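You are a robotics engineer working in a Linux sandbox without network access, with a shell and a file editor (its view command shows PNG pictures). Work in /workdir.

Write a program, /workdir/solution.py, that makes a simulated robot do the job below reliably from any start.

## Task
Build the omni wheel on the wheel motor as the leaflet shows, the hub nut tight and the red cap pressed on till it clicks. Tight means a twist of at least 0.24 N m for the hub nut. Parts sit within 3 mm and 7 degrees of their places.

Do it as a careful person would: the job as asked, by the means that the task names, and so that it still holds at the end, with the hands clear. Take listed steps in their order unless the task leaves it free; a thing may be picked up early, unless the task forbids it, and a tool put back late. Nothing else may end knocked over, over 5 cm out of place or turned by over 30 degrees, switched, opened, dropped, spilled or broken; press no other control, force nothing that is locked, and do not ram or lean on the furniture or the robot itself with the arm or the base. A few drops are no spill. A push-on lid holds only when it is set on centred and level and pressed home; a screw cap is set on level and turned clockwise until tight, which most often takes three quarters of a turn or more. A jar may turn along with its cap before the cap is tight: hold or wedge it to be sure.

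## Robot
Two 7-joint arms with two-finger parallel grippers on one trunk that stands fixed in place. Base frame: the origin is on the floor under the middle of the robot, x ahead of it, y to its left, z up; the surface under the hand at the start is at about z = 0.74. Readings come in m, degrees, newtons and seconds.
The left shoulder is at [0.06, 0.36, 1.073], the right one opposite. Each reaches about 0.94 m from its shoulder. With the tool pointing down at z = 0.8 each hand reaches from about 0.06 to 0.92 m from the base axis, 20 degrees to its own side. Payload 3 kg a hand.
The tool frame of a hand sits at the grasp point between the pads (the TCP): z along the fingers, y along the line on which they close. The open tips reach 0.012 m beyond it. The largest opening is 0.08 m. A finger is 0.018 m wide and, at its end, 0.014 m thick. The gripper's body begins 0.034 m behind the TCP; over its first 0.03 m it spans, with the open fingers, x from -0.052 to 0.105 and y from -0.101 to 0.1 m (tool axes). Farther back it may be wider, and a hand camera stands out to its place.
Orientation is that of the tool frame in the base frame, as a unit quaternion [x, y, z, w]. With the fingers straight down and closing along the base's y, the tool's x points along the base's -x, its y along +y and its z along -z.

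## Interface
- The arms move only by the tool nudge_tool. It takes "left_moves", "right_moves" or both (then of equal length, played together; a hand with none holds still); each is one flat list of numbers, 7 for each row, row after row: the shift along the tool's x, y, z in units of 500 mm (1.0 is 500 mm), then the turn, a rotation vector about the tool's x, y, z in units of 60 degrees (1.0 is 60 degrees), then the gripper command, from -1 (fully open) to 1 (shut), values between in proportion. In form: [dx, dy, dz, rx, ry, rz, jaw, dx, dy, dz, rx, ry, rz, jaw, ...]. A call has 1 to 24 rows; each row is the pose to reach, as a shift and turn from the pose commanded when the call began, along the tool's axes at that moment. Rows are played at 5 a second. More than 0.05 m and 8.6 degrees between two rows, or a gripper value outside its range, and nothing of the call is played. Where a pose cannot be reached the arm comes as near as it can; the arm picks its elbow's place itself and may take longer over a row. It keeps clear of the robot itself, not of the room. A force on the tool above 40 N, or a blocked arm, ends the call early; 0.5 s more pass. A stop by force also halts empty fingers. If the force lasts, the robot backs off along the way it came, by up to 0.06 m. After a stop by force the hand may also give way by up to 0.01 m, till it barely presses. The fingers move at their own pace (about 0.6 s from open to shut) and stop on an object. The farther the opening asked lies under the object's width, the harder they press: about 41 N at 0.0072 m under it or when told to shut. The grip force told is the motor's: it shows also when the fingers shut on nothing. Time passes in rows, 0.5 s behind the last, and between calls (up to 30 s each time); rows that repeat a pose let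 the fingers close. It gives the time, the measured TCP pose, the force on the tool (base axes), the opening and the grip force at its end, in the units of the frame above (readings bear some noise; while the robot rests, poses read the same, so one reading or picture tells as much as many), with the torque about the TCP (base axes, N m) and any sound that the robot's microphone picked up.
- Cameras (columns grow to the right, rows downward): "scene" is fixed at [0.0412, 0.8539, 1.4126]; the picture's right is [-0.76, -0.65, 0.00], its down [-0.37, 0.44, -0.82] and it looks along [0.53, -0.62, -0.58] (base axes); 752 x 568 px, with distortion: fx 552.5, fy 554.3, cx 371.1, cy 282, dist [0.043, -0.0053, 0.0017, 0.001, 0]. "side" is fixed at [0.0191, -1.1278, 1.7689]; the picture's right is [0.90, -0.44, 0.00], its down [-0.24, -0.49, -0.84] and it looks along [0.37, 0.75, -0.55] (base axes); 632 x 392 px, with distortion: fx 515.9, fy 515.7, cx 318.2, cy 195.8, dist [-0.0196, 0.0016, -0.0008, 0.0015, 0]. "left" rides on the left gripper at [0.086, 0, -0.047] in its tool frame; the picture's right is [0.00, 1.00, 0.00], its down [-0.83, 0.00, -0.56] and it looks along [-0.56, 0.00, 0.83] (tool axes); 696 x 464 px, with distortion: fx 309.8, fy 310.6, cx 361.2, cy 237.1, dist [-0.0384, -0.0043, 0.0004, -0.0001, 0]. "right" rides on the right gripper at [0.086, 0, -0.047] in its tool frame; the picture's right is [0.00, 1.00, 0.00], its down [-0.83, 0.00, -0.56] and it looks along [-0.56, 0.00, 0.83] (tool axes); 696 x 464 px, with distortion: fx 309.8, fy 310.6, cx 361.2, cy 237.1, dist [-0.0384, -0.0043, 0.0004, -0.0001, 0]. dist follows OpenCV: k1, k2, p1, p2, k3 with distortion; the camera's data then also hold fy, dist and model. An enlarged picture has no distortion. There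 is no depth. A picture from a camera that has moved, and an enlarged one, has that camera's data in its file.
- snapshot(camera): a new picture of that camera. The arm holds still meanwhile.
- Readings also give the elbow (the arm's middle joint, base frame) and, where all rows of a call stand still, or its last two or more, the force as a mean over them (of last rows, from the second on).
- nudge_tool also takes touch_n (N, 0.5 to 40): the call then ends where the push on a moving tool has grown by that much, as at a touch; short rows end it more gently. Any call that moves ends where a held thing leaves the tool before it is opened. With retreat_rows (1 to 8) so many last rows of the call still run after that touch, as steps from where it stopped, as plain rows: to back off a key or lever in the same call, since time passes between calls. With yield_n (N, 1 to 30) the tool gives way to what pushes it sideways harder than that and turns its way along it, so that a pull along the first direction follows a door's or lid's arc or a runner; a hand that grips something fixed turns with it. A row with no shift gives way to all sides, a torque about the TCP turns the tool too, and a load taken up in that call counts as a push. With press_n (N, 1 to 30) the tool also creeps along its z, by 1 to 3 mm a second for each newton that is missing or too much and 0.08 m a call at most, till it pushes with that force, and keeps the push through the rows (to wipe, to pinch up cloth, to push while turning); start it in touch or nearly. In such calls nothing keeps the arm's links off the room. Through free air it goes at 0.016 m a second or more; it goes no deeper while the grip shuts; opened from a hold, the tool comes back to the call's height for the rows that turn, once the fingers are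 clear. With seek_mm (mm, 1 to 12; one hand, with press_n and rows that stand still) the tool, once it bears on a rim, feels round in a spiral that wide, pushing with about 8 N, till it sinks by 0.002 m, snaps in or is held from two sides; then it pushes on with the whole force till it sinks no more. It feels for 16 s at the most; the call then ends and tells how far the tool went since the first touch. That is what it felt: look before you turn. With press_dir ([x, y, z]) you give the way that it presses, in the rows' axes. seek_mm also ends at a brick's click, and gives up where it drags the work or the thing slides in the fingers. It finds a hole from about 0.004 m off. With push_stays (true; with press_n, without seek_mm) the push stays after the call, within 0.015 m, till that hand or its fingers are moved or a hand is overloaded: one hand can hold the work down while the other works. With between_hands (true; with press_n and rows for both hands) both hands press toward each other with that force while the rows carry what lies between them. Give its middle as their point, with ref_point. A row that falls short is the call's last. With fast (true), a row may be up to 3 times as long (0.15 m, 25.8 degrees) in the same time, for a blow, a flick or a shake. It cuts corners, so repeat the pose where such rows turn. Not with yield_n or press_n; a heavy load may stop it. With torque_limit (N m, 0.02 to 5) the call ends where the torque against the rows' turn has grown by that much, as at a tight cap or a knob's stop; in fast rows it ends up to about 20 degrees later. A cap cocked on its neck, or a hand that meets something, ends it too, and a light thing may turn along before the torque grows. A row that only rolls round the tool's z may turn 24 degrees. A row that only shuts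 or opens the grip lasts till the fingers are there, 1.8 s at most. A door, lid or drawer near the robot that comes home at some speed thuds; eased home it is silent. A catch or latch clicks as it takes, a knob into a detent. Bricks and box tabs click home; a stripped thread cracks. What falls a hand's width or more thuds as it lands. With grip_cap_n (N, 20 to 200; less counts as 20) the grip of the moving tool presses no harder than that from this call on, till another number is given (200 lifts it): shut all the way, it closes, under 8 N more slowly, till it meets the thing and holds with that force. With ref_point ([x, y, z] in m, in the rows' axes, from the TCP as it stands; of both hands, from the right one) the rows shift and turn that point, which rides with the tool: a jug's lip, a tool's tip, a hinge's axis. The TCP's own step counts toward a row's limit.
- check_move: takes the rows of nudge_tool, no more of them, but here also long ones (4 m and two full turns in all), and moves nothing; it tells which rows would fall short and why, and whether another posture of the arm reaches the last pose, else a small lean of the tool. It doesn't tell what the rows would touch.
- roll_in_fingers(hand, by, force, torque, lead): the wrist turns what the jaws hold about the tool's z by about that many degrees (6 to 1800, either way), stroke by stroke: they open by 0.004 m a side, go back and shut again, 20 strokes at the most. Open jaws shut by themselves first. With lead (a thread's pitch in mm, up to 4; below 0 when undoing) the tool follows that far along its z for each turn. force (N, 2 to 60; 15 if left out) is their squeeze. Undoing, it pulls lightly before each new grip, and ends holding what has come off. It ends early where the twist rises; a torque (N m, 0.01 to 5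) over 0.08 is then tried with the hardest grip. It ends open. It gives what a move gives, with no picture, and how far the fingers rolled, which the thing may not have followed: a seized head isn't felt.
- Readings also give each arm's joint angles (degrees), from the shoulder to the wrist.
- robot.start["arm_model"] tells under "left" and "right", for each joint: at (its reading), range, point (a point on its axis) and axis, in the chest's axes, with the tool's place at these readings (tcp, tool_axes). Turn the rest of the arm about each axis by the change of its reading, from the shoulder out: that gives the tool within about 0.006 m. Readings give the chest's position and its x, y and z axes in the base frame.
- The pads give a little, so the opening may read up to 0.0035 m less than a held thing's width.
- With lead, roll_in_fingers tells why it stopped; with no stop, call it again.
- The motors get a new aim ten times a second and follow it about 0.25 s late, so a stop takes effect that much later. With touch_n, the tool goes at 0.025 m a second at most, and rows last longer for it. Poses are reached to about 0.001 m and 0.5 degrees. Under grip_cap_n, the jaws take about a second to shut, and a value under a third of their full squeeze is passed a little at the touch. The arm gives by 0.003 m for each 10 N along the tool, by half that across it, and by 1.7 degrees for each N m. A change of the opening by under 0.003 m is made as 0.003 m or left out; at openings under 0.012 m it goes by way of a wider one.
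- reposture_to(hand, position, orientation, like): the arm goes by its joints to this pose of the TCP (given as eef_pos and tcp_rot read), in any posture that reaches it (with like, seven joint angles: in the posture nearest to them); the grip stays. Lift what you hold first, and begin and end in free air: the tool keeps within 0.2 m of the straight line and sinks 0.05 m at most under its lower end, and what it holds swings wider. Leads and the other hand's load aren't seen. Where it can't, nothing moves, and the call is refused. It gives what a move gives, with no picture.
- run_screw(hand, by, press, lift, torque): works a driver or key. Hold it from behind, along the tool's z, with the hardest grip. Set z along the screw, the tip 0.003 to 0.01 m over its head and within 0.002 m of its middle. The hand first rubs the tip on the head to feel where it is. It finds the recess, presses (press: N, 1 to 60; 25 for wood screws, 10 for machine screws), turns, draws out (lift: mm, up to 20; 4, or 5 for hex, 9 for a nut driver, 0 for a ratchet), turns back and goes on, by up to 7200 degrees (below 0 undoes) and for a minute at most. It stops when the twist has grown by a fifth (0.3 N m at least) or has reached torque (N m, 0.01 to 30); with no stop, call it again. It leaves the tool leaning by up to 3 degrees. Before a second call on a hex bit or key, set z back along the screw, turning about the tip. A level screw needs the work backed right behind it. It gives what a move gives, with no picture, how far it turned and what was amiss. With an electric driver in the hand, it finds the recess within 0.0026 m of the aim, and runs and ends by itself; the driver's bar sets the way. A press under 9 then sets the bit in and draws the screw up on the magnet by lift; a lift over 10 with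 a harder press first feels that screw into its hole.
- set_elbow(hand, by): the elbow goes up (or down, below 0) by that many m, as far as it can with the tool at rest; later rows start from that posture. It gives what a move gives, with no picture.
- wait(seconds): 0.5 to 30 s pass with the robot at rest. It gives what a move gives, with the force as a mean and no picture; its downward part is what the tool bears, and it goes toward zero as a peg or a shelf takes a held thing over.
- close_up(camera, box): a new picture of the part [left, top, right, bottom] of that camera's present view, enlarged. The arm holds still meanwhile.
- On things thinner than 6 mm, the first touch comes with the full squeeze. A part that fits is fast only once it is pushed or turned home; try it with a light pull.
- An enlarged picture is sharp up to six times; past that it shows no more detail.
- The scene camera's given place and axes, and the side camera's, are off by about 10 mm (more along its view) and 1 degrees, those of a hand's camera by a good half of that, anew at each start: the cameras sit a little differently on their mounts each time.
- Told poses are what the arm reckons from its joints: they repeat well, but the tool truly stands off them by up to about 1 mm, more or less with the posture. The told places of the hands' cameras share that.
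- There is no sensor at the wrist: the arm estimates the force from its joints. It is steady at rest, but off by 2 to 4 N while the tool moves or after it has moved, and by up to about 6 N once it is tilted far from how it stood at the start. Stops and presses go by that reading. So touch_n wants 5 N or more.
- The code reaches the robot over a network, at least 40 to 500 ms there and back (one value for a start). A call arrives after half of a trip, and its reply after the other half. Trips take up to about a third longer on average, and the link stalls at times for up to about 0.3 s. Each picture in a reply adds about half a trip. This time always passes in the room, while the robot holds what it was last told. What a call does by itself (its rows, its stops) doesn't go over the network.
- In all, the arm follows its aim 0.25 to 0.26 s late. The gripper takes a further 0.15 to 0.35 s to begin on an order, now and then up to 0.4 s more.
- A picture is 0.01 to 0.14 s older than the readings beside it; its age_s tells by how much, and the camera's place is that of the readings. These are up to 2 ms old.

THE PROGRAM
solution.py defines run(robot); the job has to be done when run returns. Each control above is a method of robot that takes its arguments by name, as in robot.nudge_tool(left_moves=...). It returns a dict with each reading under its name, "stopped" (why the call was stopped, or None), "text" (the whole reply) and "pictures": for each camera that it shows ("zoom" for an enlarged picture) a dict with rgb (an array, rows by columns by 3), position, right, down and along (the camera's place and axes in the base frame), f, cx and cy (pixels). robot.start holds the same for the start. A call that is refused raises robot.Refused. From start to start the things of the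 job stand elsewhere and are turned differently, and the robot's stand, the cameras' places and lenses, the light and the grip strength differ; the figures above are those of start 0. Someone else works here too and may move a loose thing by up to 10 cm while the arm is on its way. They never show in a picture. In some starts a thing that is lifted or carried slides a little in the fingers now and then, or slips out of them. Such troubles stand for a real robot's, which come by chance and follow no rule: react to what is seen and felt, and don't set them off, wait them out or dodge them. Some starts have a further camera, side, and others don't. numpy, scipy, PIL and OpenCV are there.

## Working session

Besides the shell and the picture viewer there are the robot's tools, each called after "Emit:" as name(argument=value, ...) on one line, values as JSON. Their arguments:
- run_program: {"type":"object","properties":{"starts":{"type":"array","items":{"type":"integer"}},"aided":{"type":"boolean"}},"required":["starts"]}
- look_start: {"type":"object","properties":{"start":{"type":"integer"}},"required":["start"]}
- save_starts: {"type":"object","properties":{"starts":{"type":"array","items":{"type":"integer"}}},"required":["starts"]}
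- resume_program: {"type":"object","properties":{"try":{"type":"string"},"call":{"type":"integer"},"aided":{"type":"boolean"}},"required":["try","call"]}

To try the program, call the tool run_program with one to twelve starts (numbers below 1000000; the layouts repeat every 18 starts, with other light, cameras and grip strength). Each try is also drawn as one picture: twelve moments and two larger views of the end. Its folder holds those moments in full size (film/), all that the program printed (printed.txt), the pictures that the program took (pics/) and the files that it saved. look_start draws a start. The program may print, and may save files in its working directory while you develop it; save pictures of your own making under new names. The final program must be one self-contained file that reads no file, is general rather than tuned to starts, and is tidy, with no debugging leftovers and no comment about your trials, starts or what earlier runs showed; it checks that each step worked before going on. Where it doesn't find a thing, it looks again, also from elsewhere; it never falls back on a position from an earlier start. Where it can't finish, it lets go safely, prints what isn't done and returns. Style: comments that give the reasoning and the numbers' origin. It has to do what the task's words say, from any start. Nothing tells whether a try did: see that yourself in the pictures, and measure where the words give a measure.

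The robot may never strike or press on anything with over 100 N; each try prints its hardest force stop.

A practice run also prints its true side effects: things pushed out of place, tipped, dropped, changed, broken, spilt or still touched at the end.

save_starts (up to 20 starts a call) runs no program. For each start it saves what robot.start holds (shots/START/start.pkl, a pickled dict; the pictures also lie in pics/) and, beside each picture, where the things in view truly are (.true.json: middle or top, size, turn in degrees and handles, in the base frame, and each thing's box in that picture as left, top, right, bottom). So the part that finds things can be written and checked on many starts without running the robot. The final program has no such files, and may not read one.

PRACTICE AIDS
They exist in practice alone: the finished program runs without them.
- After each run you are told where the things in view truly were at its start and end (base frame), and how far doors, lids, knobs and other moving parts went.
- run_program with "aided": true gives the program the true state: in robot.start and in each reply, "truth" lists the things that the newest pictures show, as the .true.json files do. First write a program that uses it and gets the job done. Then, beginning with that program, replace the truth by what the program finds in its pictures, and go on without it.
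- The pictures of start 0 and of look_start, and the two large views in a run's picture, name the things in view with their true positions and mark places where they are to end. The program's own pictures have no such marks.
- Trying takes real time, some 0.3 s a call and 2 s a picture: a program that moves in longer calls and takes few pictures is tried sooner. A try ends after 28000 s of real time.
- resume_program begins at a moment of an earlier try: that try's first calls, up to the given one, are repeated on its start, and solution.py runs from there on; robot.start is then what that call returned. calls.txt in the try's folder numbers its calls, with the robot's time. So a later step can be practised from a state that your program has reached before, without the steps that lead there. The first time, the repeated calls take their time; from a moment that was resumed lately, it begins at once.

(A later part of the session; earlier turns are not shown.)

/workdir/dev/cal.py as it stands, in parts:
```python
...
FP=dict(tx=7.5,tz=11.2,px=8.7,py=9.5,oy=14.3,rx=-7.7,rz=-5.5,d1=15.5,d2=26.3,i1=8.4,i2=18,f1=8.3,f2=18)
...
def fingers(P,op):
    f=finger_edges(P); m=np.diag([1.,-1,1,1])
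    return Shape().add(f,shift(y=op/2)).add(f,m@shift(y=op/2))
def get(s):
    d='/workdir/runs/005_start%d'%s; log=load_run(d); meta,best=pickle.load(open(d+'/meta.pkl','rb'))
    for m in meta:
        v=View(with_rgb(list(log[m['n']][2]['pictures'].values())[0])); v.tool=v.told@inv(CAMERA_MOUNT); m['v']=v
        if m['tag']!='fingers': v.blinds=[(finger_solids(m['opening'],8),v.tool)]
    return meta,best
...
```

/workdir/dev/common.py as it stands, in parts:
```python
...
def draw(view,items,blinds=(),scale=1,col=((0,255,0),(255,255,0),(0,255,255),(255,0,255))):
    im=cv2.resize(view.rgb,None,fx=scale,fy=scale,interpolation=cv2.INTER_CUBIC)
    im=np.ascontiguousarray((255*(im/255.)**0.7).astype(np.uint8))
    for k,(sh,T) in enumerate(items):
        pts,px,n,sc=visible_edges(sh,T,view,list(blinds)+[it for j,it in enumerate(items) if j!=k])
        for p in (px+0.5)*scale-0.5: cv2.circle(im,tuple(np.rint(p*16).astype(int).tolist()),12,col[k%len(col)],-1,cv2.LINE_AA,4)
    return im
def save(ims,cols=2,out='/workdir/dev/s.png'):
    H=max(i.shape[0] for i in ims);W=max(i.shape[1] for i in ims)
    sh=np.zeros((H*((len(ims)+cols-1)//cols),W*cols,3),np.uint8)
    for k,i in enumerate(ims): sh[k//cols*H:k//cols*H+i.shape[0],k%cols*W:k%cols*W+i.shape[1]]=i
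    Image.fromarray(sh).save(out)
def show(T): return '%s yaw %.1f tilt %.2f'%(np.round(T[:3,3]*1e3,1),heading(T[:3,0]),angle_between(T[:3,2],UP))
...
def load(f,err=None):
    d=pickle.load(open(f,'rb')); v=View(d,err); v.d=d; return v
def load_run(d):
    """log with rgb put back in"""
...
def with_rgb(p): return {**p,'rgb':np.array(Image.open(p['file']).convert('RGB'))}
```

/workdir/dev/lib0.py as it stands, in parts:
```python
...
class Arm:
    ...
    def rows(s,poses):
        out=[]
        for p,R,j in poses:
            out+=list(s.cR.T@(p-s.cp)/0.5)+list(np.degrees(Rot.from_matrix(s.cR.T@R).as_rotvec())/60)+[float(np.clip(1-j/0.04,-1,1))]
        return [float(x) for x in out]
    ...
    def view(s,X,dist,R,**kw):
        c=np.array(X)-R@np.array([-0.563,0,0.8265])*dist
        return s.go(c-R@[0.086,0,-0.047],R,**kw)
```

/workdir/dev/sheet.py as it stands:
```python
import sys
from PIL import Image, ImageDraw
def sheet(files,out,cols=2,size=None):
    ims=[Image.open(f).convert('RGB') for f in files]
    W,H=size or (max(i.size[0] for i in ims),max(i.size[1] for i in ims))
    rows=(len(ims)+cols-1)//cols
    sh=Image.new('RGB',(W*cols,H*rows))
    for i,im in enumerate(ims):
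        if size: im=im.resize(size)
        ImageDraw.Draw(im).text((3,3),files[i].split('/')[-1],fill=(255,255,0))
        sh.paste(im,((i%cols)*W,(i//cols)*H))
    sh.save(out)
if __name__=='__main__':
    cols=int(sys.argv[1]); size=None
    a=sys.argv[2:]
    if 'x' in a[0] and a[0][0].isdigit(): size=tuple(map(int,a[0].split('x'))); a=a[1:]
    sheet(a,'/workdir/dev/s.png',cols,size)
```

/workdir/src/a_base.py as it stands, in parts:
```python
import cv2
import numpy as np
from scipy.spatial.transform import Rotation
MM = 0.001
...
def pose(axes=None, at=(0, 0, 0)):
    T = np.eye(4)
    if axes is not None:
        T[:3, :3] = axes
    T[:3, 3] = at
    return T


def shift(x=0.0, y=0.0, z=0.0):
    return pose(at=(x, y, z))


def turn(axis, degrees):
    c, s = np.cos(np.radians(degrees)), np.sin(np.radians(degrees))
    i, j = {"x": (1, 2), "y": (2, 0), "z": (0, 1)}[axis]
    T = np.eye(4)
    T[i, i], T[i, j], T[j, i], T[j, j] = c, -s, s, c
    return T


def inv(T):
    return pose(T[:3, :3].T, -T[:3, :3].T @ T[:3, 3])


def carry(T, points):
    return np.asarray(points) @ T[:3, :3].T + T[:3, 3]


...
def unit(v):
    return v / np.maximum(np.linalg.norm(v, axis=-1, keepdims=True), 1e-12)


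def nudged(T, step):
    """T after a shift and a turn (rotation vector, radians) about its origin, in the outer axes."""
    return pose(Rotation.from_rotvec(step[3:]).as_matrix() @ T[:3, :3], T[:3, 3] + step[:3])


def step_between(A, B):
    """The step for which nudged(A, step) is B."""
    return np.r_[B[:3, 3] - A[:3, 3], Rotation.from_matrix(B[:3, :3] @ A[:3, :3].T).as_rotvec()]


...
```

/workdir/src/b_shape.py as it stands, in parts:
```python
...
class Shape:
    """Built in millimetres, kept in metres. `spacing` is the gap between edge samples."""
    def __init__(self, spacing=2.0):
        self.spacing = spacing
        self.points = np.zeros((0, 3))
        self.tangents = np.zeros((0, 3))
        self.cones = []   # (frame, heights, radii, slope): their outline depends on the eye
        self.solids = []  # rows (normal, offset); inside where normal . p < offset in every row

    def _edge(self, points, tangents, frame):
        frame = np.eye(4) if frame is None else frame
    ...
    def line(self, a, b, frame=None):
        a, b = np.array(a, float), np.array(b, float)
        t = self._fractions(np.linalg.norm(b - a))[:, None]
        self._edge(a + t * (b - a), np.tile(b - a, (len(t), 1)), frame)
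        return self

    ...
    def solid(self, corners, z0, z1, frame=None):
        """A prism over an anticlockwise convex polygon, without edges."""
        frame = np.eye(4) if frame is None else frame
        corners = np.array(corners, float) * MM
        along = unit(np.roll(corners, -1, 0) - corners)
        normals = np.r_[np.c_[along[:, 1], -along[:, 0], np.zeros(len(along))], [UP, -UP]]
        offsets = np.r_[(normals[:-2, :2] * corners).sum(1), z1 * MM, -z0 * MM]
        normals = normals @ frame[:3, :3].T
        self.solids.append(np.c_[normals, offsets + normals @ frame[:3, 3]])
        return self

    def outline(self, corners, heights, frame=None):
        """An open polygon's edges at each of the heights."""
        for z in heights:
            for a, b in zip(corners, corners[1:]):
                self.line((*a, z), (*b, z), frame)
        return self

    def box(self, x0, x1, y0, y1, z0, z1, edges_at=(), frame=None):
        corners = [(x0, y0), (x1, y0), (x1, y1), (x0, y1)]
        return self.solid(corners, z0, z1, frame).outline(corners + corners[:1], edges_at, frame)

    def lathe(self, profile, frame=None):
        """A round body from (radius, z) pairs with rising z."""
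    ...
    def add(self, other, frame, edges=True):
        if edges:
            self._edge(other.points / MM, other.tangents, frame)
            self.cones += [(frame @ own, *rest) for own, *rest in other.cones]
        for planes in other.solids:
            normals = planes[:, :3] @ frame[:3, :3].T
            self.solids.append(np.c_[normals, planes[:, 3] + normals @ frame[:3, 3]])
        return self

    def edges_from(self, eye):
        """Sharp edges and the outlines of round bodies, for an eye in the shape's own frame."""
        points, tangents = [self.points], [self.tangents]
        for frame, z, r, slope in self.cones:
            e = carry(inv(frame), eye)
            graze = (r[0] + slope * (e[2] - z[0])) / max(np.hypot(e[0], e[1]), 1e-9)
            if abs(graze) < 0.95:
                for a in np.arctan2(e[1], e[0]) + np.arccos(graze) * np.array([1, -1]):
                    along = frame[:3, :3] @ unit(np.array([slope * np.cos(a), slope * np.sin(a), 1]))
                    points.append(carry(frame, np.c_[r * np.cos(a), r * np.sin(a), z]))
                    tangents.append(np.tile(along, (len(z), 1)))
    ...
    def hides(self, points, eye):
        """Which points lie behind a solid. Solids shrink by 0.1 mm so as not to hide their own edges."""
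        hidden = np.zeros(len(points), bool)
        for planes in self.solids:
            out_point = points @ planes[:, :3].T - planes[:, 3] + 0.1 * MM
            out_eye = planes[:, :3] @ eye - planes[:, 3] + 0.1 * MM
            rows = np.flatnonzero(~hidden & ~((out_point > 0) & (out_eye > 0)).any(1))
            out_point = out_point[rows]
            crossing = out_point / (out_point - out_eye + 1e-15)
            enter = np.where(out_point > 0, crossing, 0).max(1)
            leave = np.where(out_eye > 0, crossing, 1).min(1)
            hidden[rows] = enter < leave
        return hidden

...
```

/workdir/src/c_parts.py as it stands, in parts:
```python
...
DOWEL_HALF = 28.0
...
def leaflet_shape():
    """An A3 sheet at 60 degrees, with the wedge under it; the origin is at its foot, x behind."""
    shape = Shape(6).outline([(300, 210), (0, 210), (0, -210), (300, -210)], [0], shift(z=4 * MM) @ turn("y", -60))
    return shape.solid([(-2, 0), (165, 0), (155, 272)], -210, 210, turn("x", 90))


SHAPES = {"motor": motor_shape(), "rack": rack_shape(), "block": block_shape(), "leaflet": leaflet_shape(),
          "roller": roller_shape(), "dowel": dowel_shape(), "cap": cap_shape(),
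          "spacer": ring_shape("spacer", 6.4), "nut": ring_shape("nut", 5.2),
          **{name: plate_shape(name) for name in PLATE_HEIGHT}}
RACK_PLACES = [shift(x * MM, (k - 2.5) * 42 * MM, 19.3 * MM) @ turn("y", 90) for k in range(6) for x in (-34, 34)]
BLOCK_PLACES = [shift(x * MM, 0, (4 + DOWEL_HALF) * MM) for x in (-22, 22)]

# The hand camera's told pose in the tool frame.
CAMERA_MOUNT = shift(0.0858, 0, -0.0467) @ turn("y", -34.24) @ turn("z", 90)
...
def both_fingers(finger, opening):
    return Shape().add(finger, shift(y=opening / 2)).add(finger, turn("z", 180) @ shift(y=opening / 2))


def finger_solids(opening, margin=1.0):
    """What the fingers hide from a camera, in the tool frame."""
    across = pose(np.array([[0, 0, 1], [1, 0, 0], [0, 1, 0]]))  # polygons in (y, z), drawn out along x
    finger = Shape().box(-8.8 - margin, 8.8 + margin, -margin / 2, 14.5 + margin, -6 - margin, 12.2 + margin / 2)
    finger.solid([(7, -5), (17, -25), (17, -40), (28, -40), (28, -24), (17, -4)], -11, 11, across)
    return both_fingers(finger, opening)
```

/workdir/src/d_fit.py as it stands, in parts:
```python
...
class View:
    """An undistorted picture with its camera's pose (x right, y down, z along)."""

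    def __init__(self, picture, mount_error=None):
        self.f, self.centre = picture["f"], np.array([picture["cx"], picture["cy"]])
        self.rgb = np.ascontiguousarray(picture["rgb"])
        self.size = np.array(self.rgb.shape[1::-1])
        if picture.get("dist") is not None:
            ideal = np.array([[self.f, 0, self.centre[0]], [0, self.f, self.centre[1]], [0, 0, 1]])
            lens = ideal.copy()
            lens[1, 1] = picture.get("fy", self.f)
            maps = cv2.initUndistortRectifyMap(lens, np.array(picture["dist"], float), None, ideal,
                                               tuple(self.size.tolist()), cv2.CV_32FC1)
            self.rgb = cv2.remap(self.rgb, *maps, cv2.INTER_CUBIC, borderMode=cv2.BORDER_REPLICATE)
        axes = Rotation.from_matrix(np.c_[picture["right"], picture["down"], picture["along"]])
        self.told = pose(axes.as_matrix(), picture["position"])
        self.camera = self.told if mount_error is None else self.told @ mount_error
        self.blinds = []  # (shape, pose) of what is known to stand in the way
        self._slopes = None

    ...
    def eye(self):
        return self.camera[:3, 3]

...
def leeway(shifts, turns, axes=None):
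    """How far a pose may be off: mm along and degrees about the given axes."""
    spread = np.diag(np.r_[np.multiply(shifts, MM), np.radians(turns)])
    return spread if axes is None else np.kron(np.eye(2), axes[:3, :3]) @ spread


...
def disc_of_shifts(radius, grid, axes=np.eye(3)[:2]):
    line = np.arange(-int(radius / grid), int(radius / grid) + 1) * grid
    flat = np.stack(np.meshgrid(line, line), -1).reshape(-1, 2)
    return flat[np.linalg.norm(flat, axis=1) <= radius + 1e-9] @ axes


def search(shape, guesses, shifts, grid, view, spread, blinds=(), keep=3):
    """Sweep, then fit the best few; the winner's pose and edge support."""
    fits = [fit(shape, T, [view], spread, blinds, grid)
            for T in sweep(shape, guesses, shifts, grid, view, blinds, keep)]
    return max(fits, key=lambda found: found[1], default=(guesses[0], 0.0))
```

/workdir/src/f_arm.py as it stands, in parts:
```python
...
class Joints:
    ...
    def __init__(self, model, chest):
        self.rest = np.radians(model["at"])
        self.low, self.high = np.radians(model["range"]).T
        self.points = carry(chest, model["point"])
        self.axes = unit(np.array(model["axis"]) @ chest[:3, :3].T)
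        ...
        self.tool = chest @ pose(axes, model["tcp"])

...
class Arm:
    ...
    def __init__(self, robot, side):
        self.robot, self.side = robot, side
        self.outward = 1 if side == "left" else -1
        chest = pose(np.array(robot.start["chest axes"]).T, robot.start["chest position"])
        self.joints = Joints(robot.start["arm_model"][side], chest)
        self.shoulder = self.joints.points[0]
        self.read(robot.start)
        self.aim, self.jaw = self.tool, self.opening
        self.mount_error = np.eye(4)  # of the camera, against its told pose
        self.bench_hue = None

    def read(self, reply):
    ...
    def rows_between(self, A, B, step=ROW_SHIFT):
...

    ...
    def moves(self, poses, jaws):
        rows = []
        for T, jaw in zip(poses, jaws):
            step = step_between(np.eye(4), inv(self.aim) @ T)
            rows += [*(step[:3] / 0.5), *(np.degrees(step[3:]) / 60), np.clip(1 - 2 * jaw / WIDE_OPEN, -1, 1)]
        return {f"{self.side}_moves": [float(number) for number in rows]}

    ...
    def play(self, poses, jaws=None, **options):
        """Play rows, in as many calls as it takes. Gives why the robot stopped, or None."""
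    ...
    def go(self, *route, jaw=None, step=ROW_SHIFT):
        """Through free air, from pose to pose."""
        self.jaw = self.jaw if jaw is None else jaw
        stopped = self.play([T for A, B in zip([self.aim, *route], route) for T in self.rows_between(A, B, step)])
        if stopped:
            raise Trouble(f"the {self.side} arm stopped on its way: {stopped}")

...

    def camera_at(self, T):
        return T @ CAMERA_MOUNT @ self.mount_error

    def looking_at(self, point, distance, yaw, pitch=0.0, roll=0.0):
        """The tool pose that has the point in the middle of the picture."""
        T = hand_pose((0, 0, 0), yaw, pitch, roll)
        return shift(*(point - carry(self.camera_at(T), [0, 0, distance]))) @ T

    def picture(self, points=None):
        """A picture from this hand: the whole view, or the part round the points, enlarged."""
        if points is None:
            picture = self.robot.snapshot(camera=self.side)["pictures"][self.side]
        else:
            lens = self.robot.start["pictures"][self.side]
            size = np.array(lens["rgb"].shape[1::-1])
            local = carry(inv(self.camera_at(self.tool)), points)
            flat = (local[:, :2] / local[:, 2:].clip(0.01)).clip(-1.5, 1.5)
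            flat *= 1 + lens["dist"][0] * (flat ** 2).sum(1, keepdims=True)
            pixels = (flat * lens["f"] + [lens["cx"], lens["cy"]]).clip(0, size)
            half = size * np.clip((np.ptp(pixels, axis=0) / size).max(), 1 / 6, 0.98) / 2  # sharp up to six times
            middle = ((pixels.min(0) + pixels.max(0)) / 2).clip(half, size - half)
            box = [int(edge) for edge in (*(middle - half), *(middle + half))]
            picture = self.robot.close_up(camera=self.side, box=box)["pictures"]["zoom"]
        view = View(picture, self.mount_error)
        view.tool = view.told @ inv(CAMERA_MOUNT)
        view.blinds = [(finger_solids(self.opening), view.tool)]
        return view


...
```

```bash
cd /workdir && cat > dev/cal2.py <<'EOF'
exec(open('/workdir/dev/cal.py').read().split("if __name__")[0])
Ts=pickle.load(open('/workdir/dev/cal_T.pkl','rb'))
TR={0:(716,190),1:(616,-11),2:(664,134),3:(566,38),13:(574,86),15:(610,88)}
from scipy.optimize import least_squares
def handeye(ms,use_eef=False):
    # camera->motor measured per view
    CM=[inv(m['v'].told)@m['T'] for m in ms]
    tolds=[]
    for m in ms:
        t=m['v'].told.copy()
        if use_eef: t[:3,3]=m['tool'][:3,3]+m['v'].tool[:3,:3]@CAMERA_MOUNT[:3,3]
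        tolds.append(t)
    M0=shift(*ms[0]['T'][:3,3])@turn('z',90)
    def res(x):
        E=nudged(np.eye(4),x[:6]); M=nudged(M0,np.r_[x[6:9],0,0,x[9]])
        r=[step_between(M,t@E@c)/np.r_[[.5e-3]*3,[np.radians(.1)]*3] for t,c in zip(tolds,CM)]
        return np.r_[np.concatenate(r),x[:3]/.006,x[3:6]/np.radians(.5)]
    x=least_squares(res,np.zeros(10)).x
    return nudged(np.eye(4),x[:6]),nudged(M0,np.r_[x[6:9],0,0,x[9]]),res(x)[:-6].reshape(-1,6)*[.5,.5,.5,.1,.1,.1],x
if __name__=='__main__':
  ims=[]
  for s in (0,1,2,3,13,15):
    meta,best=get(s)
    for side in('left','right'):
        ms=[m for m in meta if m['tag']=='motor' and m['side']==side]
        for m in ms: m['T']=Ts[s,m['n']]
        E,M,r,x=handeye(ms); E2,M2,r2,x2=handeye(ms,True)
        print(s,side,(x[:3]*1e3).round(1),np.degrees(x[3:6]).round(2),show(M),'rms',r[:,:3].std().round(2),r[:,3:].std().round(3),'| eef',(x2[:3]*1e3).round(1),(M2[:3,3]*1e3).round(1),r2[:,:3].std().round(2))
        for m in meta:
            if m['tag']=='fingers' and m['side']==side:
                v=m['v']; v.camera=v.told@E; sh=fingers(FP,m['opening'])
                T,sup=search(sh,[v.tool],disc_of_shifts(.004,.0007,v.camera[:3,:2].T),.0007,v,leeway([3]*3,[.1]*3))
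                print('     ',m['opening'],(step_between(np.eye(4),inv(v.tool)@T)[:3]*1e3).round(2),'%.2f'%sup, (inv(v.tool)@m['tool'])[:3,3]*1e3)
                if side=='left' and s in(0,1): ims.append(draw(v,[(sh,T)]))
  save(ims,3)
EOF
python3 dev/cal2.py
```

```text
0 left [ 0.4 -4.2 -2. ] [ 0.26 -0.26 -0.39] [715.3 189.5 737.4] yaw 89.7 tilt 0.00 rms 0.36 0.052 | eef [ 0.5 -3.7 -2.6] [715.  189.4 738.1] 0.35
      0.08 [0.65 0.02 1.14] 0.86 [ 0.0828 -0.3501  0.2415]
      0.08 [0.71 0.05 1.11] 0.94 [ 0.4216 -0.4361  0.249 ]
      0.0222 [0.75 0.14 1.07] 0.96 [ 0.4222 -0.4282  0.2501]
0 right [ 1.1 -3.4 -2.7] [ 0.02 -0.1  -0.16] [714.4 189.3 738.9] yaw 90.0 tilt 0.00 rms 0.15 0.052 | eef [ 1.2 -2.6 -3.7] [715.2 189.5 740.1] 0.08
      0.08 [ 0.51 -0.48  0.41] 0.93 [-1.0443  0.2302  0.7314]
      0.08 [ 0.49 -0.5   0.41] 0.96 [-0.7364 -0.5449  0.2823]
      0.0218 [ 0.56 -0.48  0.43] 0.96 [-0.7326 -0.5423  0.2894]
1 left [-0.3 -2.5  1.6] [0.26 0.25 0.2 ] [615.2  -9.6 738.1] yaw 89.7 tilt 0.00 rms 0.21 0.033 | eef [-0.3 -2.1  0.8] [614.9  -9.8 738.9] 0.2
      0.08 [1.08 0.22 0.72] 0.96 [-0.364  -0.2755  0.2258]
      0.08 [1.07 0.22 0.68] 0.91 [ 0.3209 -0.1952  0.1256]
      0.022 [1.21 0.37 0.68] 0.96 [ 0.4015 -0.2509  0.1575]
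1 right [-1.8 -4.9 -7.7] [ 0.63 -0.65  0.01] [614.6 -11.1 738.1] yaw 90.1 tilt 0.00 rms 0.22 0.044 | eef [-1.8 -4.5 -8.5] [615.1 -10.3 738.9] 0.24
      0.08 [ 0.68 -0.33  0.91] 0.82 [-0.2319  0.9328 -0.0939]
      0.08 [ 0.74 -0.35  0.87] 0.95 [-0.5967  0.1662 -0.2043]
      0.0222 [ 0.95 -0.39  0.78] 0.94 [-0.5977  0.1588 -0.2063]
2 left [-0.5 -1.9 -3.5] [ 0.   -0.01 -0.2 ] [665.2 139.8 737.5] yaw 89.8 tilt 0.00 rms 0.33 0.041 | eef [-0.5 -2.1 -3.4] [664.8 140.2 737.4] 0.3
      0.08 [0.75 0.19 1.12] 0.92 [ 0.3128 -0.2921 -0.1582]
      0.08 [0.81 0.19 1.05] 0.95 [0.4066 0.1068 0.0201]
      0.0218 [1.17 0.28 0.87] 0.94 [0.4074 0.1109 0.0215]
2 right [ 0.  -4.7 -6.6] [-0.43  0.52  0.53] [665.5 140.8 736.1] yaw 90.0 tilt 0.00 rms 0.21 0.043 | eef [-0.4 -4.7 -6.6] [665.9 139.2 736.1] 0.17
      0.08 [0.81 0.15 2.84] 0.90 [-0.5996 -0.9836 -0.2283]
      0.08 [0.74 0.14 2.91] 0.97 [ 0.8202 -1.1916  0.1596]
      0.0222 [0.73 0.14 2.91] 0.93 [ 0.7562 -1.1148  0.1594]
3 left [-2.4 -0.  -2.5] [ 0.43 -0.15  0.51] [564.5  40.6 737.1] yaw 90.2 tilt 0.00 rms 0.26 0.046 | eef [-2.2  0.8 -3.6] [564.6  40.2 738.6] 0.22
      0.08 [ 1.47 -0.39  1.4 ] 0.99 [-0.4825 -0.2761 -0.1263]
      0.08 [ 1.53 -0.37  1.37] 0.94 [ 0.4007 -0.3101 -0.2454]
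      0.0226 [ 1.42 -0.33  1.46] 0.96 [ 0.2981 -0.4872 -0.2883]
3 right [ 1.7 -1.9 -7.1] [-0.47 -0.08  0.29] [565.3  39.  737.3] yaw 90.2 tilt 0.00 rms 0.36 0.048 | eef [ 1.8 -1.6 -7.6] [565.8  39.9 737.8] 0.41
      0.08 [ 0.98 -0.08  1.42] 0.89 [-0.1672  0.9018 -0.1185]
      0.08 [ 1.01 -0.12  1.38] 0.94 [-0.6462  0.5437 -0.1334]
      0.0226 [ 0.91 -0.15  1.49] 0.92 [-0.7071  0.6219 -0.1586]
13 left [  2.6   4.1 -13.8] [0.26 0.48 0.48] [565.2  89.5 737.8] yaw 90.0 tilt 0.00 rms 0.33 0.048 | eef [  2.6   4.1 -13.5] [565.3  89.7 737.9] 0.37
      0.08 [ 1.   -0.07  0.77] 0.93 [ 0.4296  0.2106 -0.1871]
      0.08 [ 1.08 -0.07  0.73] 0.92 [ 0.1738  0.0932 -0.241 ]
      0.0223 [ 0.97 -0.04  0.8 ] 0.89 [ 0.2049  0.0915 -0.3406]
13 right [ 0.3 -8.2 -0.2] [-0.2   0.69  0.21] [565.5  90.1 736.9] yaw 89.9 tilt 0.00 rms 0.32 0.052 | eef [ 0.2 -7.6 -1. ] [564.8  89.8 737.6] 0.36
      0.08 [1.26 0.02 1.91] 0.89 [ 0.6132 -0.2797 -0.0029]
      0.08 [1.3  0.01 1.88] 0.95 [1.036  0.4087 0.6799]
      0.0216 [1.52 0.06 1.77] 0.98 [1.0341 0.4171 0.6764]
15 left [ 2.  -0.   4.9] [-0.37  0.2  -0.2 ] [615.1  89.5 737.4] yaw 89.7 tilt 0.00 rms 0.37 0.043 | eef [1.8 0.6 4. ] [614.9  89.2 738.6] 0.34
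      0.0799 [0.47 0.   1.39] 0.96 [-0.2932 -0.2775 -0.2102]
      0.0799 [0.53 0.   1.33] 0.96 [ 0.3109 -0.1652  0.084 ]
      0.0218 [0.56 0.09 1.31] 0.98 [ 0.3087 -0.1652  0.0798]
15 right [-7.1 -0.8  4. ] [-0.21 -0.03  0.33] [614.9  88.5 738.2] yaw 90.1 tilt 0.00 rms 0.35 0.085 | eef [-7.3 -0.2  3.3] [615.3  89.6 739. ] 0.26
      0.0799 [ 1.04 -0.1   0.99] 0.93 [-0.0582  1.3057  0.2124]
      0.0799 [ 1.07 -0.13  0.98] 0.94 [-0.894   0.7905  0.1353]
      0.0216 [ 1.07 -0.22  0.98] 0.97 [-0.9701  0.7307  0.1265]
```

View /workdir/dev/s.png

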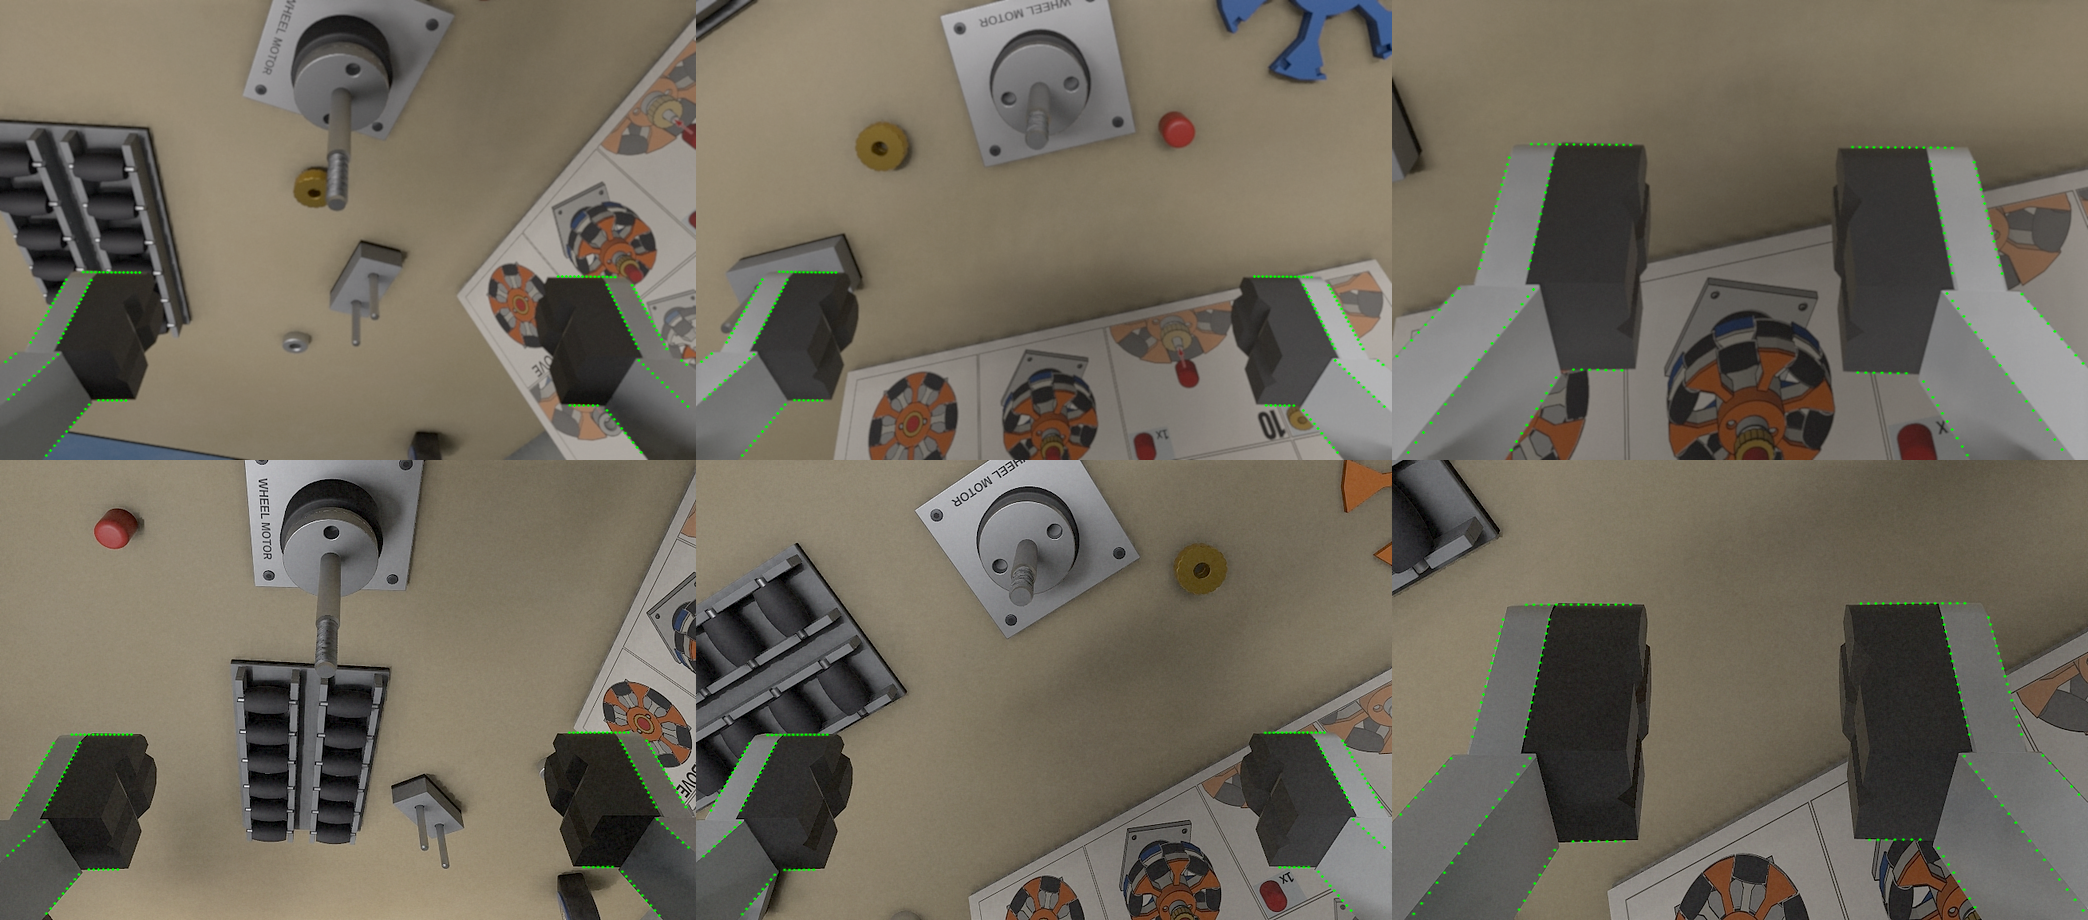

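```bash
cd /workdir && cat > dev/t.py <<'EOF'
exec(open('/workdir/dev/cal.py').read().split("if __name__")[0])
for s in (0,2):
    meta,best=get(s)
    for m in meta:
        if m['tag'] in('motor','survey'):
            st=step_between(m['v'].tool,m['tool']); print(s,m['side'],(st[:3]*1e3).round(2),np.degrees(st[3:]).round(2),np.degrees(m['q']).round())
log=load_run('/workdir/runs/005_start0'); print(log[23][2]['text']); print(log[24][2]['text']); print(log[24][2].keys())
EOF
python3 dev/t.py; python3 dev/sheet.py 3 620x468 shots/{1,4,8,10,12,16}/pics/*scene.png
```

```text
0 left [-0.53 -0.2  -0.17] [ 0.07 -0.01  0.02] [  5. -30.   1. 136.   1.  83.   5.]
0 right [1.17 0.25 0.  ] [ 0.09 -0.03  0.03] [ 17. -22.   9. 129.   7.  81.  23.]
0 left [-0.1  -0.36 -0.19] [0.07 0.09 0.  ] [ 14.  10.   0. 126.  -0.  34.   0.]
0 left [-0.36 -0.05 -0.24] [ 0.09 -0.04  0.02] [  4.  22.   5. 103.  -2.  55. -58.]
0 left [-0.58 -0.3  -0.09] [ 0.05 -0.06 -0.03] [15. 43. -2. 65.  1. 92. -1.]
0 left [-0.28 -0.18  0.26] [0.11 0.08 0.03] [ 27.  22.  -9. 102.   4.  56.  57.]
0 right [ 1.    0.05 -0.01] [ 0.05  0.05 -0.07] [35. 40.  6. 79. -5. 51.  3.]
0 right [ 1.23  0.15 -0.33] [ 0.05 -0.11 -0.02] [ 56.  36.  -8.  88. -14.  44.  58.]
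0 right [ 1.03  0.07 -0.22] [0.09 0.02 0.05] [36. 35.  5. 78. -3. 63.  2.]
0 right [1.05 0.58 0.2 ] [ 0.1  -0.07 -0.03] [ 16.  37.  18.  88.   6.  44. -53.]
2 left [-0.26  0.15 -0.34] [-0.08  0.   -0.01] [  5. -30.   0. 135.   1.  83.   5.]
2 right [-0.38 -0.87  0.27] [-0.23  0.04  0.07] [  9. -23.  16. 128.   9.  81.  21.]
2 left [-0.47  0.33  0.03] [-0.03 -0.08  0.02] [ 18.   4.   2. 134.  -0.  32.   0.]
2 left [-0.36  0.23  0.16] [-0.12 -0.01 -0.04] [ 10.  16.   5. 112.  -2.  52. -59.]
2 left [-0.33  0.24  0.12] [ 0.01  0.09 -0.03] [20. 34. -0. 79.  0. 87. -0.]
2 left [-0.26  0.44 -0.06] [-0.01 -0.01  0.04] [ 31.  16.  -6. 112.   2.  52.  59.]
2 right [ 0.14 -1.35 -0.21] [-0.06  0.05  0.05] [ 26.  27.  16. 102. -10.  43.   6.]
2 right [ 0.42 -1.11  0.22] [0.   0.04 0.05] [40. 42.  6. 70. -5. 68. 61.]
2 right [ 0.13 -1.44 -0.15] [-0.01  0.03 -0.05] [28. 31. 15. 86. -9. 64.  5.]
2 right [-0.02 -1.59  0.11] [-0.02 -0.   -0.01] [ 21.  44.  22.  70. -16.  69. -52.]
clock: 35.3
left_eef_pos: [0.7177, 0.1927, 0.9879]
left_tcp_rot: [0.124, 0.977, 0.023, -0.17]
left_contact_force: [1.9, 0.9, 0.9]
left_mean force: [1.79, 0.96, 0.91]
left_moment: [0.16, 0.03, 0.13]
left_opening: 0.0222
left_gripper_force: 0.0
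left_joint angles: [15.3, 42.7, -1.6, 64.8, 0.8, 92.3, -0.6]
left_elbow: [0.3261, 0.2891, 1.2492]
right_eef_pos: [0.3597, -0.5493, 1.1003]
right_tcp_rot: [0.173, 0.985, 0.0, -0.001]
right_contact_force: [-0.4, 0.1, 3.3]
right_mean force: [-0.4, 0.07, 3.34]
right_moment: [-0.04, -0.28, 0.33]
right_opening: 0.08
right_gripper_force: 0.1
right_joint angles: [-6.0, -39.4, -22.8, 148.0, -15.2, 69.8, 1.3]
right_elbow: [-0.084, -0.377, 1.366]
left joints allow a turn about the tool's z of: [220.0, -130.0]
chest position: [-0.0, 0.0001, 1.073]
chest axes: [[1.0, 0.0, 0.0], [0.0, 1.0, 0.0], [0.0, 0.0, 1.0]]
clock: 36.5
left_eef_pos: [0.7177, 0.1927, 0.9879]
left_tcp_rot: [0.124, 0.977, 0.023, -0.17]
left_contact_force: [1.7, 1.0, 0.9]
left_mean force: [1.8, 0.95, 0.92]
left_moment: [0.16, 0.01, 0.12]
left_opening: 0.0222
left_gripper_force: 0.1
left_joint angles: [15.3, 42.7, -1.6, 64.8, 0.8, 92.3, -0.6]
left_elbow: [0.3261, 0.2891, 1.2492]
right_eef_pos: [0.3597, -0.5493, 1.1003]
right_tcp_rot: [0.173, 0.985, 0.0, -0.001]
right_contact_force: [-0.5, 0.1, 3.3]
right_mean force: [-0.43, 0.08, 3.31]
right_moment: [-0.01, -0.29, 0.33]
right_opening: 0.08
right_gripper_force: 0.0
right_joint angles: [-6.0, -39.4, -22.8, 148.0, -15.2, 69.8, 1.3]
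right_elbow: [-0.084, -0.377, 1.366]
chest position: [-0.0, 0.0001, 1.073]
chest axes: [[1.0, 0.0, 0.0], [0.0, 1.0, 0.0], [0.0, 0.0, 1.0]]
dict_keys(['stopped', 'text', 'clock', 'left_eef_pos', 'left_tcp_rot', 'left_contact_force', 'left_mean force', 'left_moment', 'left_opening', 'left_gripper_force', 'left_joint angles', 'left_elbow', 'right_eef_pos', 'right_tcp_rot', 'right_contact_force', 'right_mean force', 'right_moment', 'right_opening', 'right_gripper_force', 'right_joint angles', 'right_elbow', 'chest position', 'chest axes', 'pictures'])
```

View /workdir/dev/s.png

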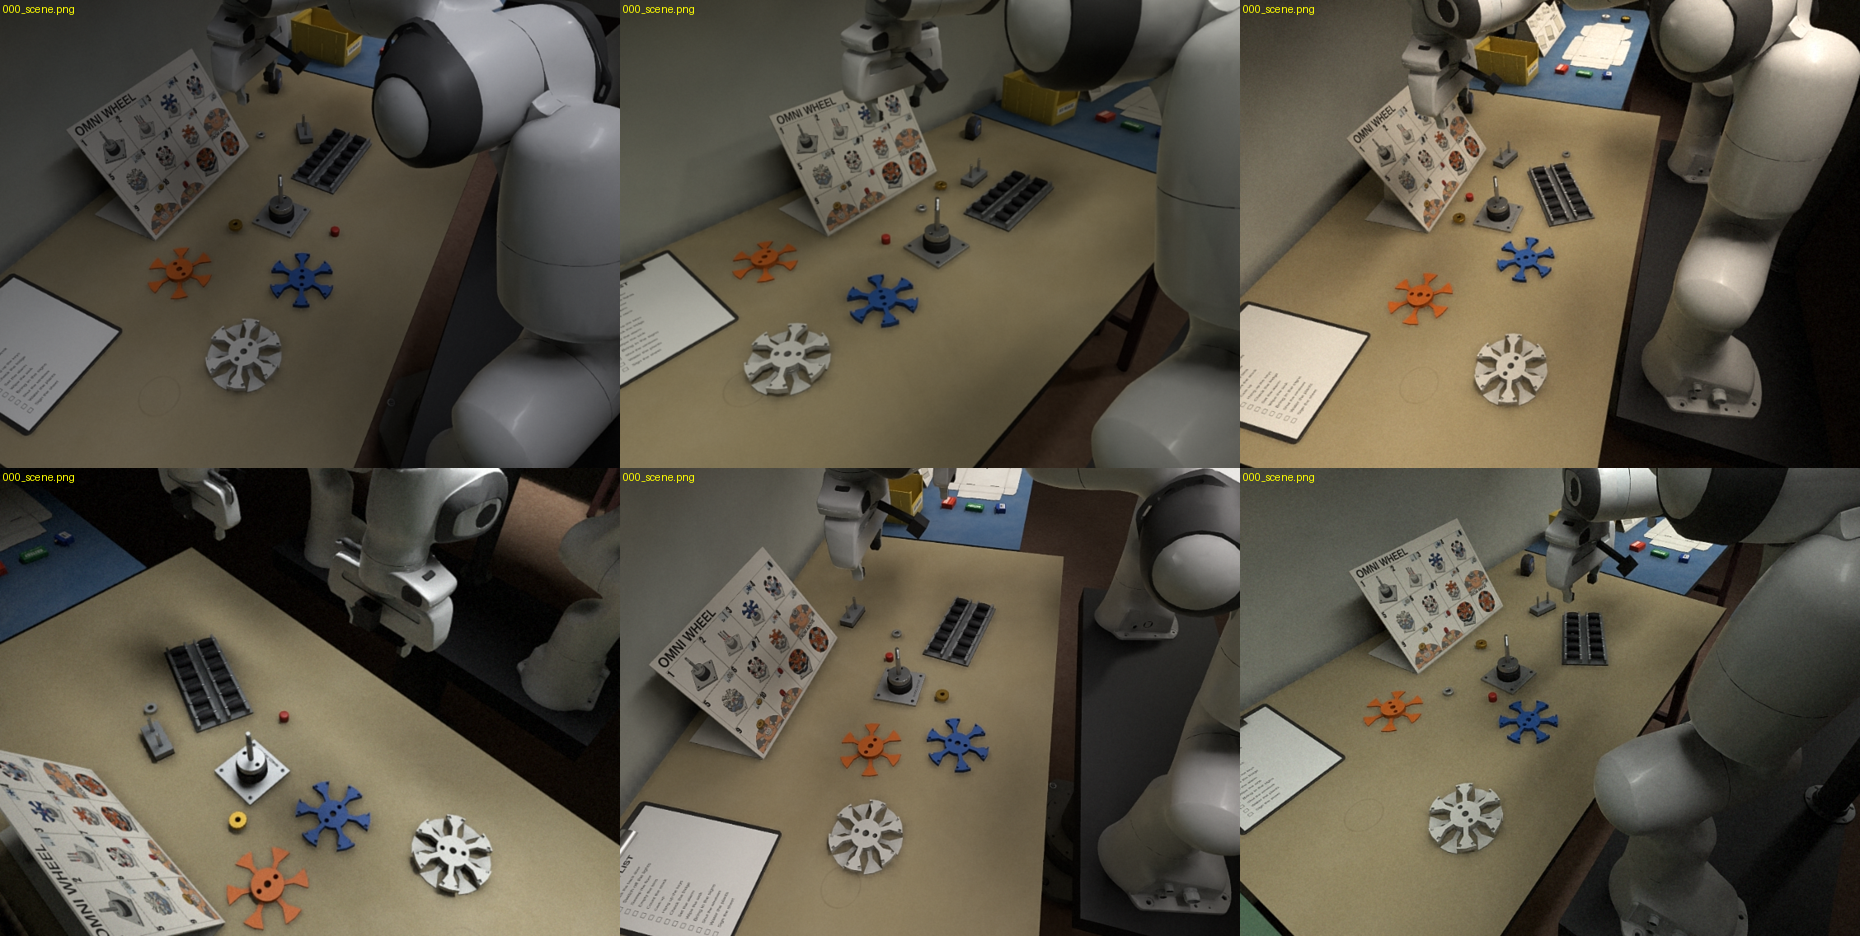

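```bash
cd /workdir && python3 - <<'EOF'
import re
p='src/b_shape.py'; s=open(p).read()
s=s.replace("""        self.solids = []  # rows (normal, offset); inside where normal . p < offset in every row
""","""        self.solids = []  # rows (normal, offset); inside where normal . p < offset in every row
        self.corners = np.zeros((0, 3))  # of the solids
""")
s=s.replace("""        self.solids.append(np.c_[normals, offsets + normals @ frame[:3, 3]])
        return self
""","""        self.solids.append(np.c_[normals, offsets + normals @ frame[:3, 3]])
        for z in (z0, z1):
            self.corners = np.r_[self.corners, carry(frame, np.c_[corners, np.full(len(corners), z * MM)])]
        return self
""")
s=s.replace("""            self.solids.append(np.c_[normals, planes[:, 3] + normals @ frame[:3, 3]])
        return self
""","""            self.solids.append(np.c_[normals, planes[:, 3] + normals @ frame[:3, 3]])
        self.corners = np.r_[self.corners, carry(frame, other.corners)]
        return self

    @cached_property
    def cloud(self):
        \"\"\"Points all over the shape, no two in one 3 mm cell, to keep a hand clear of.\"\"\"
        a = np.arange(12) * np.pi / 6
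        rounds = [carry(frame, np.c_[np.outer(r, np.cos(a)).ravel(), np.outer(r, np.sin(a)).ravel(), np.repeat(z, 12)])
                  for frame, z, r, _ in self.cones]
        points = np.concatenate([self.corners, self.points, *rounds])
        return points[np.unique(np.rint(points / (3 * MM)), axis=0, return_index=True)[1]]
""")
s=s.replace("""        hidden = np.zeros(len(points), bool)
        for planes in self.solids:
""","""        hidden = np.zeros(len(points), bool)
        passing = np.linalg.norm(np.cross(eye, unit(points - eye)), axis=1)
        if passing.min(initial=np.inf) > np.linalg.norm(self.corners, axis=1).max(initial=0):
            return hidden
        for planes in self.solids:
""")
open(p,'w').write(s)
p='src/a_base.py'; s=open(p).read()
s=s.replace("import cv2\n","from dataclasses import dataclass\nfrom functools import cached_property\n\nimport cv2\n",1)
open(p,'w').write(s)

p='src/c_parts.py'; s=open(p).read()
s=s.replace('''    shape = Shape(6).outline([(300, 210), (0, 210), (0, -210), (300, -210)], [0], shift(z=4 * MM) @ turn("y", -60))
    return shape.solid([(-2, 0), (165, 0), (155, 272)], -210, 210, turn("x", 90))
''','''    slope = shift(z=4 * MM) @ turn("y", -60)
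    shape = Shape(6).outline([(300, 210), (0, 210), (0, -210), (300, -210)], [0], slope)
    shape.cloud = carry(slope, np.mgrid[0:311:10, -210:211:10, 0:1].reshape(3, -1).T * MM)
    return shape.solid([(-2, 0), (165, 0), (155, 272)], -210, 210, turn("x", 90))
''')
s=s.replace('''RACK_PLACES = [shift(x * MM, (k - 2.5) * 42 * MM, 19.3 * MM) @ turn("y", 90) for k in range(6) for x in (-34, 34)]
BLOCK_PLACES = [shift(x * MM, 0, (4 + DOWEL_HALF) * MM) for x in (-22, 22)]
''','''LYING = turn("y", 90)  # lays a roller along x
CONTENTS = {"rack": ("roller", [shift(x * MM, (k - 2.5) * 42 * MM, 19.3 * MM) @ LYING
                                for k in range(6) for x in (-34, 34)]),
            "block": ("dowel", [shift(x * MM, 0, (4 + DOWEL_HALF) * MM) for x in (-22, 22)])}
''')
s=s.replace('''    return Shape().add(finger, shift(y=opening / 2)).add(finger, turn("z", 180) @ shift(y=opening / 2))
''','''    mirror = np.diag([1.0, -1, 1, 1])
    return Shape().add(finger, shift(y=opening / 2)).add(finger, mirror @ shift(y=opening / 2))


def finger_edges(opening):
    """The edges of the fingers that the hand's own camera sees; y counts outward from a pad's face."""
    finger = Shape(0.8).line((7.9, 1, 10.3), (7.9, 13, 10.3)).line((-7.3, 1, -6.4), (-7.3, 7, -6.4))
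    for y in (9.5, 14.3):
        finger.line((9.1, y, -4.9), (9.1, y, 8.1))
    finger.line((9.1, 15.5, -6.1), (10.8, 26.3, -24.9)).line((9.1, 8.4, -6.1), (10.8, 18, -24.9))
    return both_fingers(finger.line((-8.3, 8.3, -6.4), (-10, 18, -24.9)), opening)
''')
s=s.replace('''    """What the fingers hide from a camera, in the tool frame."""''','''    """The room that the fingers take, in the tool frame."""''')
s=s.replace("finger.solid([(7, -5), (17, -25), (17, -40), (28, -40), (28, -24), (17, -4)], -11, 11, across)",
"""finger.solid([(8 - margin, -5), (18 - margin, -25), (18 - margin, -40), (26.5 + margin, -40),
                  (26.5 + margin, -24), (15.5 + margin, -5)], -10 - margin, 10 + margin, across)""")
s+='''

def hand_body():
    """Palm, plug box, camera, its stalk and the wrist, in the tool frame."""
    side = turn("x", 90)  # polygons in (x, z), drawn out along y
    shape = Shape().solid([(-30, -100), (30, -100), (22, -50), (18, -34), (-18, -34), (-22, -50)], -104, 104, side)
    shape.box(-52, -20, -45, 45, -94, -54).box(66, 105, -18, 18, -75, -34)
    shape.solid([(22, -105), (34, -120), (95, -65), (80, -50)], -10, 10, side)
    return shape.lathe([(50, -260), (50, -100)])


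HAND_BODY = hand_body()
'''
open(p,'w').write(s)

p='src/f_arm.py'; s=open(p).read()
s=s.replace('''        view = View(picture, self.mount_error)
        view.tool = view.told @ inv(CAMERA_MOUNT)
        view.blinds = [(finger_solids(self.opening), view.tool)]
        return view
''','''        view = View(picture)
        # The picture tells the hand's axes with one more digit than the readings do.
        self.tool = pose((view.camera @ inv(CAMERA_MOUNT))[:3, :3], self.tool[:3, 3])
        view.camera = self.tool @ self.mount
        view.blinds = [(finger_solids(self.opening), self.tool)]
        return view
''')
s=s.replace('''        self.mount_error = np.eye(4)  # of the camera, against its told pose
        self.bench_hue = None
''','''        self.mount = CAMERA_MOUNT  # the camera's pose in the tool frame, till it is measured
''')
s=s.replace('''    def camera_at(self, T):
        return T @ CAMERA_MOUNT @ self.mount_error

''','').replace("self.camera_at(T)","T @ self.mount").replace("self.camera_at(self.tool)","self.tool @ self.mount")
s=s.replace('''        stopped = self.play([T for A, B in zip([self.aim, *route], route) for T in self.rows_between(A, B, step)])
''','''        rows = []
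        for A, B in zip([self.aim, *route], route):
            rows += rows[-1:] + self.rows_between(A, B, step)  # a corner's row comes twice, or it is cut
        stopped = self.play(rows)
''')
open(p,'w').write(s)
p='src/d_fit.py'; s=open(p).read()
s=s.replace("def __init__(self, picture, mount_error=None):","def __init__(self, picture):")
s=s.replace('''        self.told = pose(axes.as_matrix(), picture["position"])
        self.camera = self.told if mount_error is None else self.told @ mount_error
''','''        self.camera = pose(axes.as_matrix(), picture["position"])
''')
open(p,'w').write(s)
EOF
cat > dev/t.py <<'EOF'
exec(open('/workdir/dev/common.py').read())
TR={0:(715,190),1:(615,-10),2:(665,140),3:(565,40),13:(565,90),15:(615,90)}
ims=[]
for s in TR:
    log=load_run('/workdir/runs/005_start%d'%s)
    for n,(name,kw,r) in enumerate(log):
        if name=='snapshot':
            v=View(with_rgb(r['pictures'][kw['camera']])); v.blinds=[(finger_solids(.08,8),v.camera@inv(CAMERA_MOUNT))]
            M=shift(TR[s][0]*MM,TR[s][1]*MM,.74); t=time.time()
            T,sup=search(SHAPES['leaflet'],[M@shift(.15)@turn('z',a) for a in range(-24,25,3)],disc_of_shifts(.25,.008),.008,v,leeway([20,20,10],[.5,.5,5]))
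            print(s,kw['camera'],show(inv(M)@T),'%.2f %.1fs'%(sup,time.time()-t))
            if s in (0,1,13): ims.append(draw(v,[(SHAPES['leaflet'],T)]))
save(ims,2)
EOF
python3 dev/t.py
```

```text
0 left [206.4  -1.5   0. ] yaw -0.3 tilt 0.03 1.00 0.5s
0 right [210.6  -1.3  -3.6] yaw -0.8 tilt 0.08 0.97 0.3s
1 left [228.   -2.5   9.9] yaw 0.2 tilt 0.19 1.00 0.4s
1 right [240.    7.4   0.6] yaw -0.1 tilt 0.10 1.00 0.4s
2 left [229.7  22.3  -0.1] yaw 4.0 tilt 0.02 1.00 0.3s
2 right [220.9  19.1  -3. ] yaw 5.3 tilt 0.11 1.00 0.4s
3 left [254.   57.4  -0. ] yaw -1.3 tilt 0.05 1.00 0.7s
3 right [236.5  50.5  -0.3] yaw -1.4 tilt 0.01 1.00 0.6s
13 left [232.9  39.4  -1.2] yaw 1.7 tilt 0.11 1.00 0.8s
13 right [244.3  39.1  -3.9] yaw 1.0 tilt 0.23 1.00 0.7s
15 left [229.  -24.8  -0.3] yaw -1.1 tilt 0.01 0.98 0.5s
15 right [235.1 -10.3  -0.8] yaw -0.7 tilt 0.11 1.00 0.6s
```

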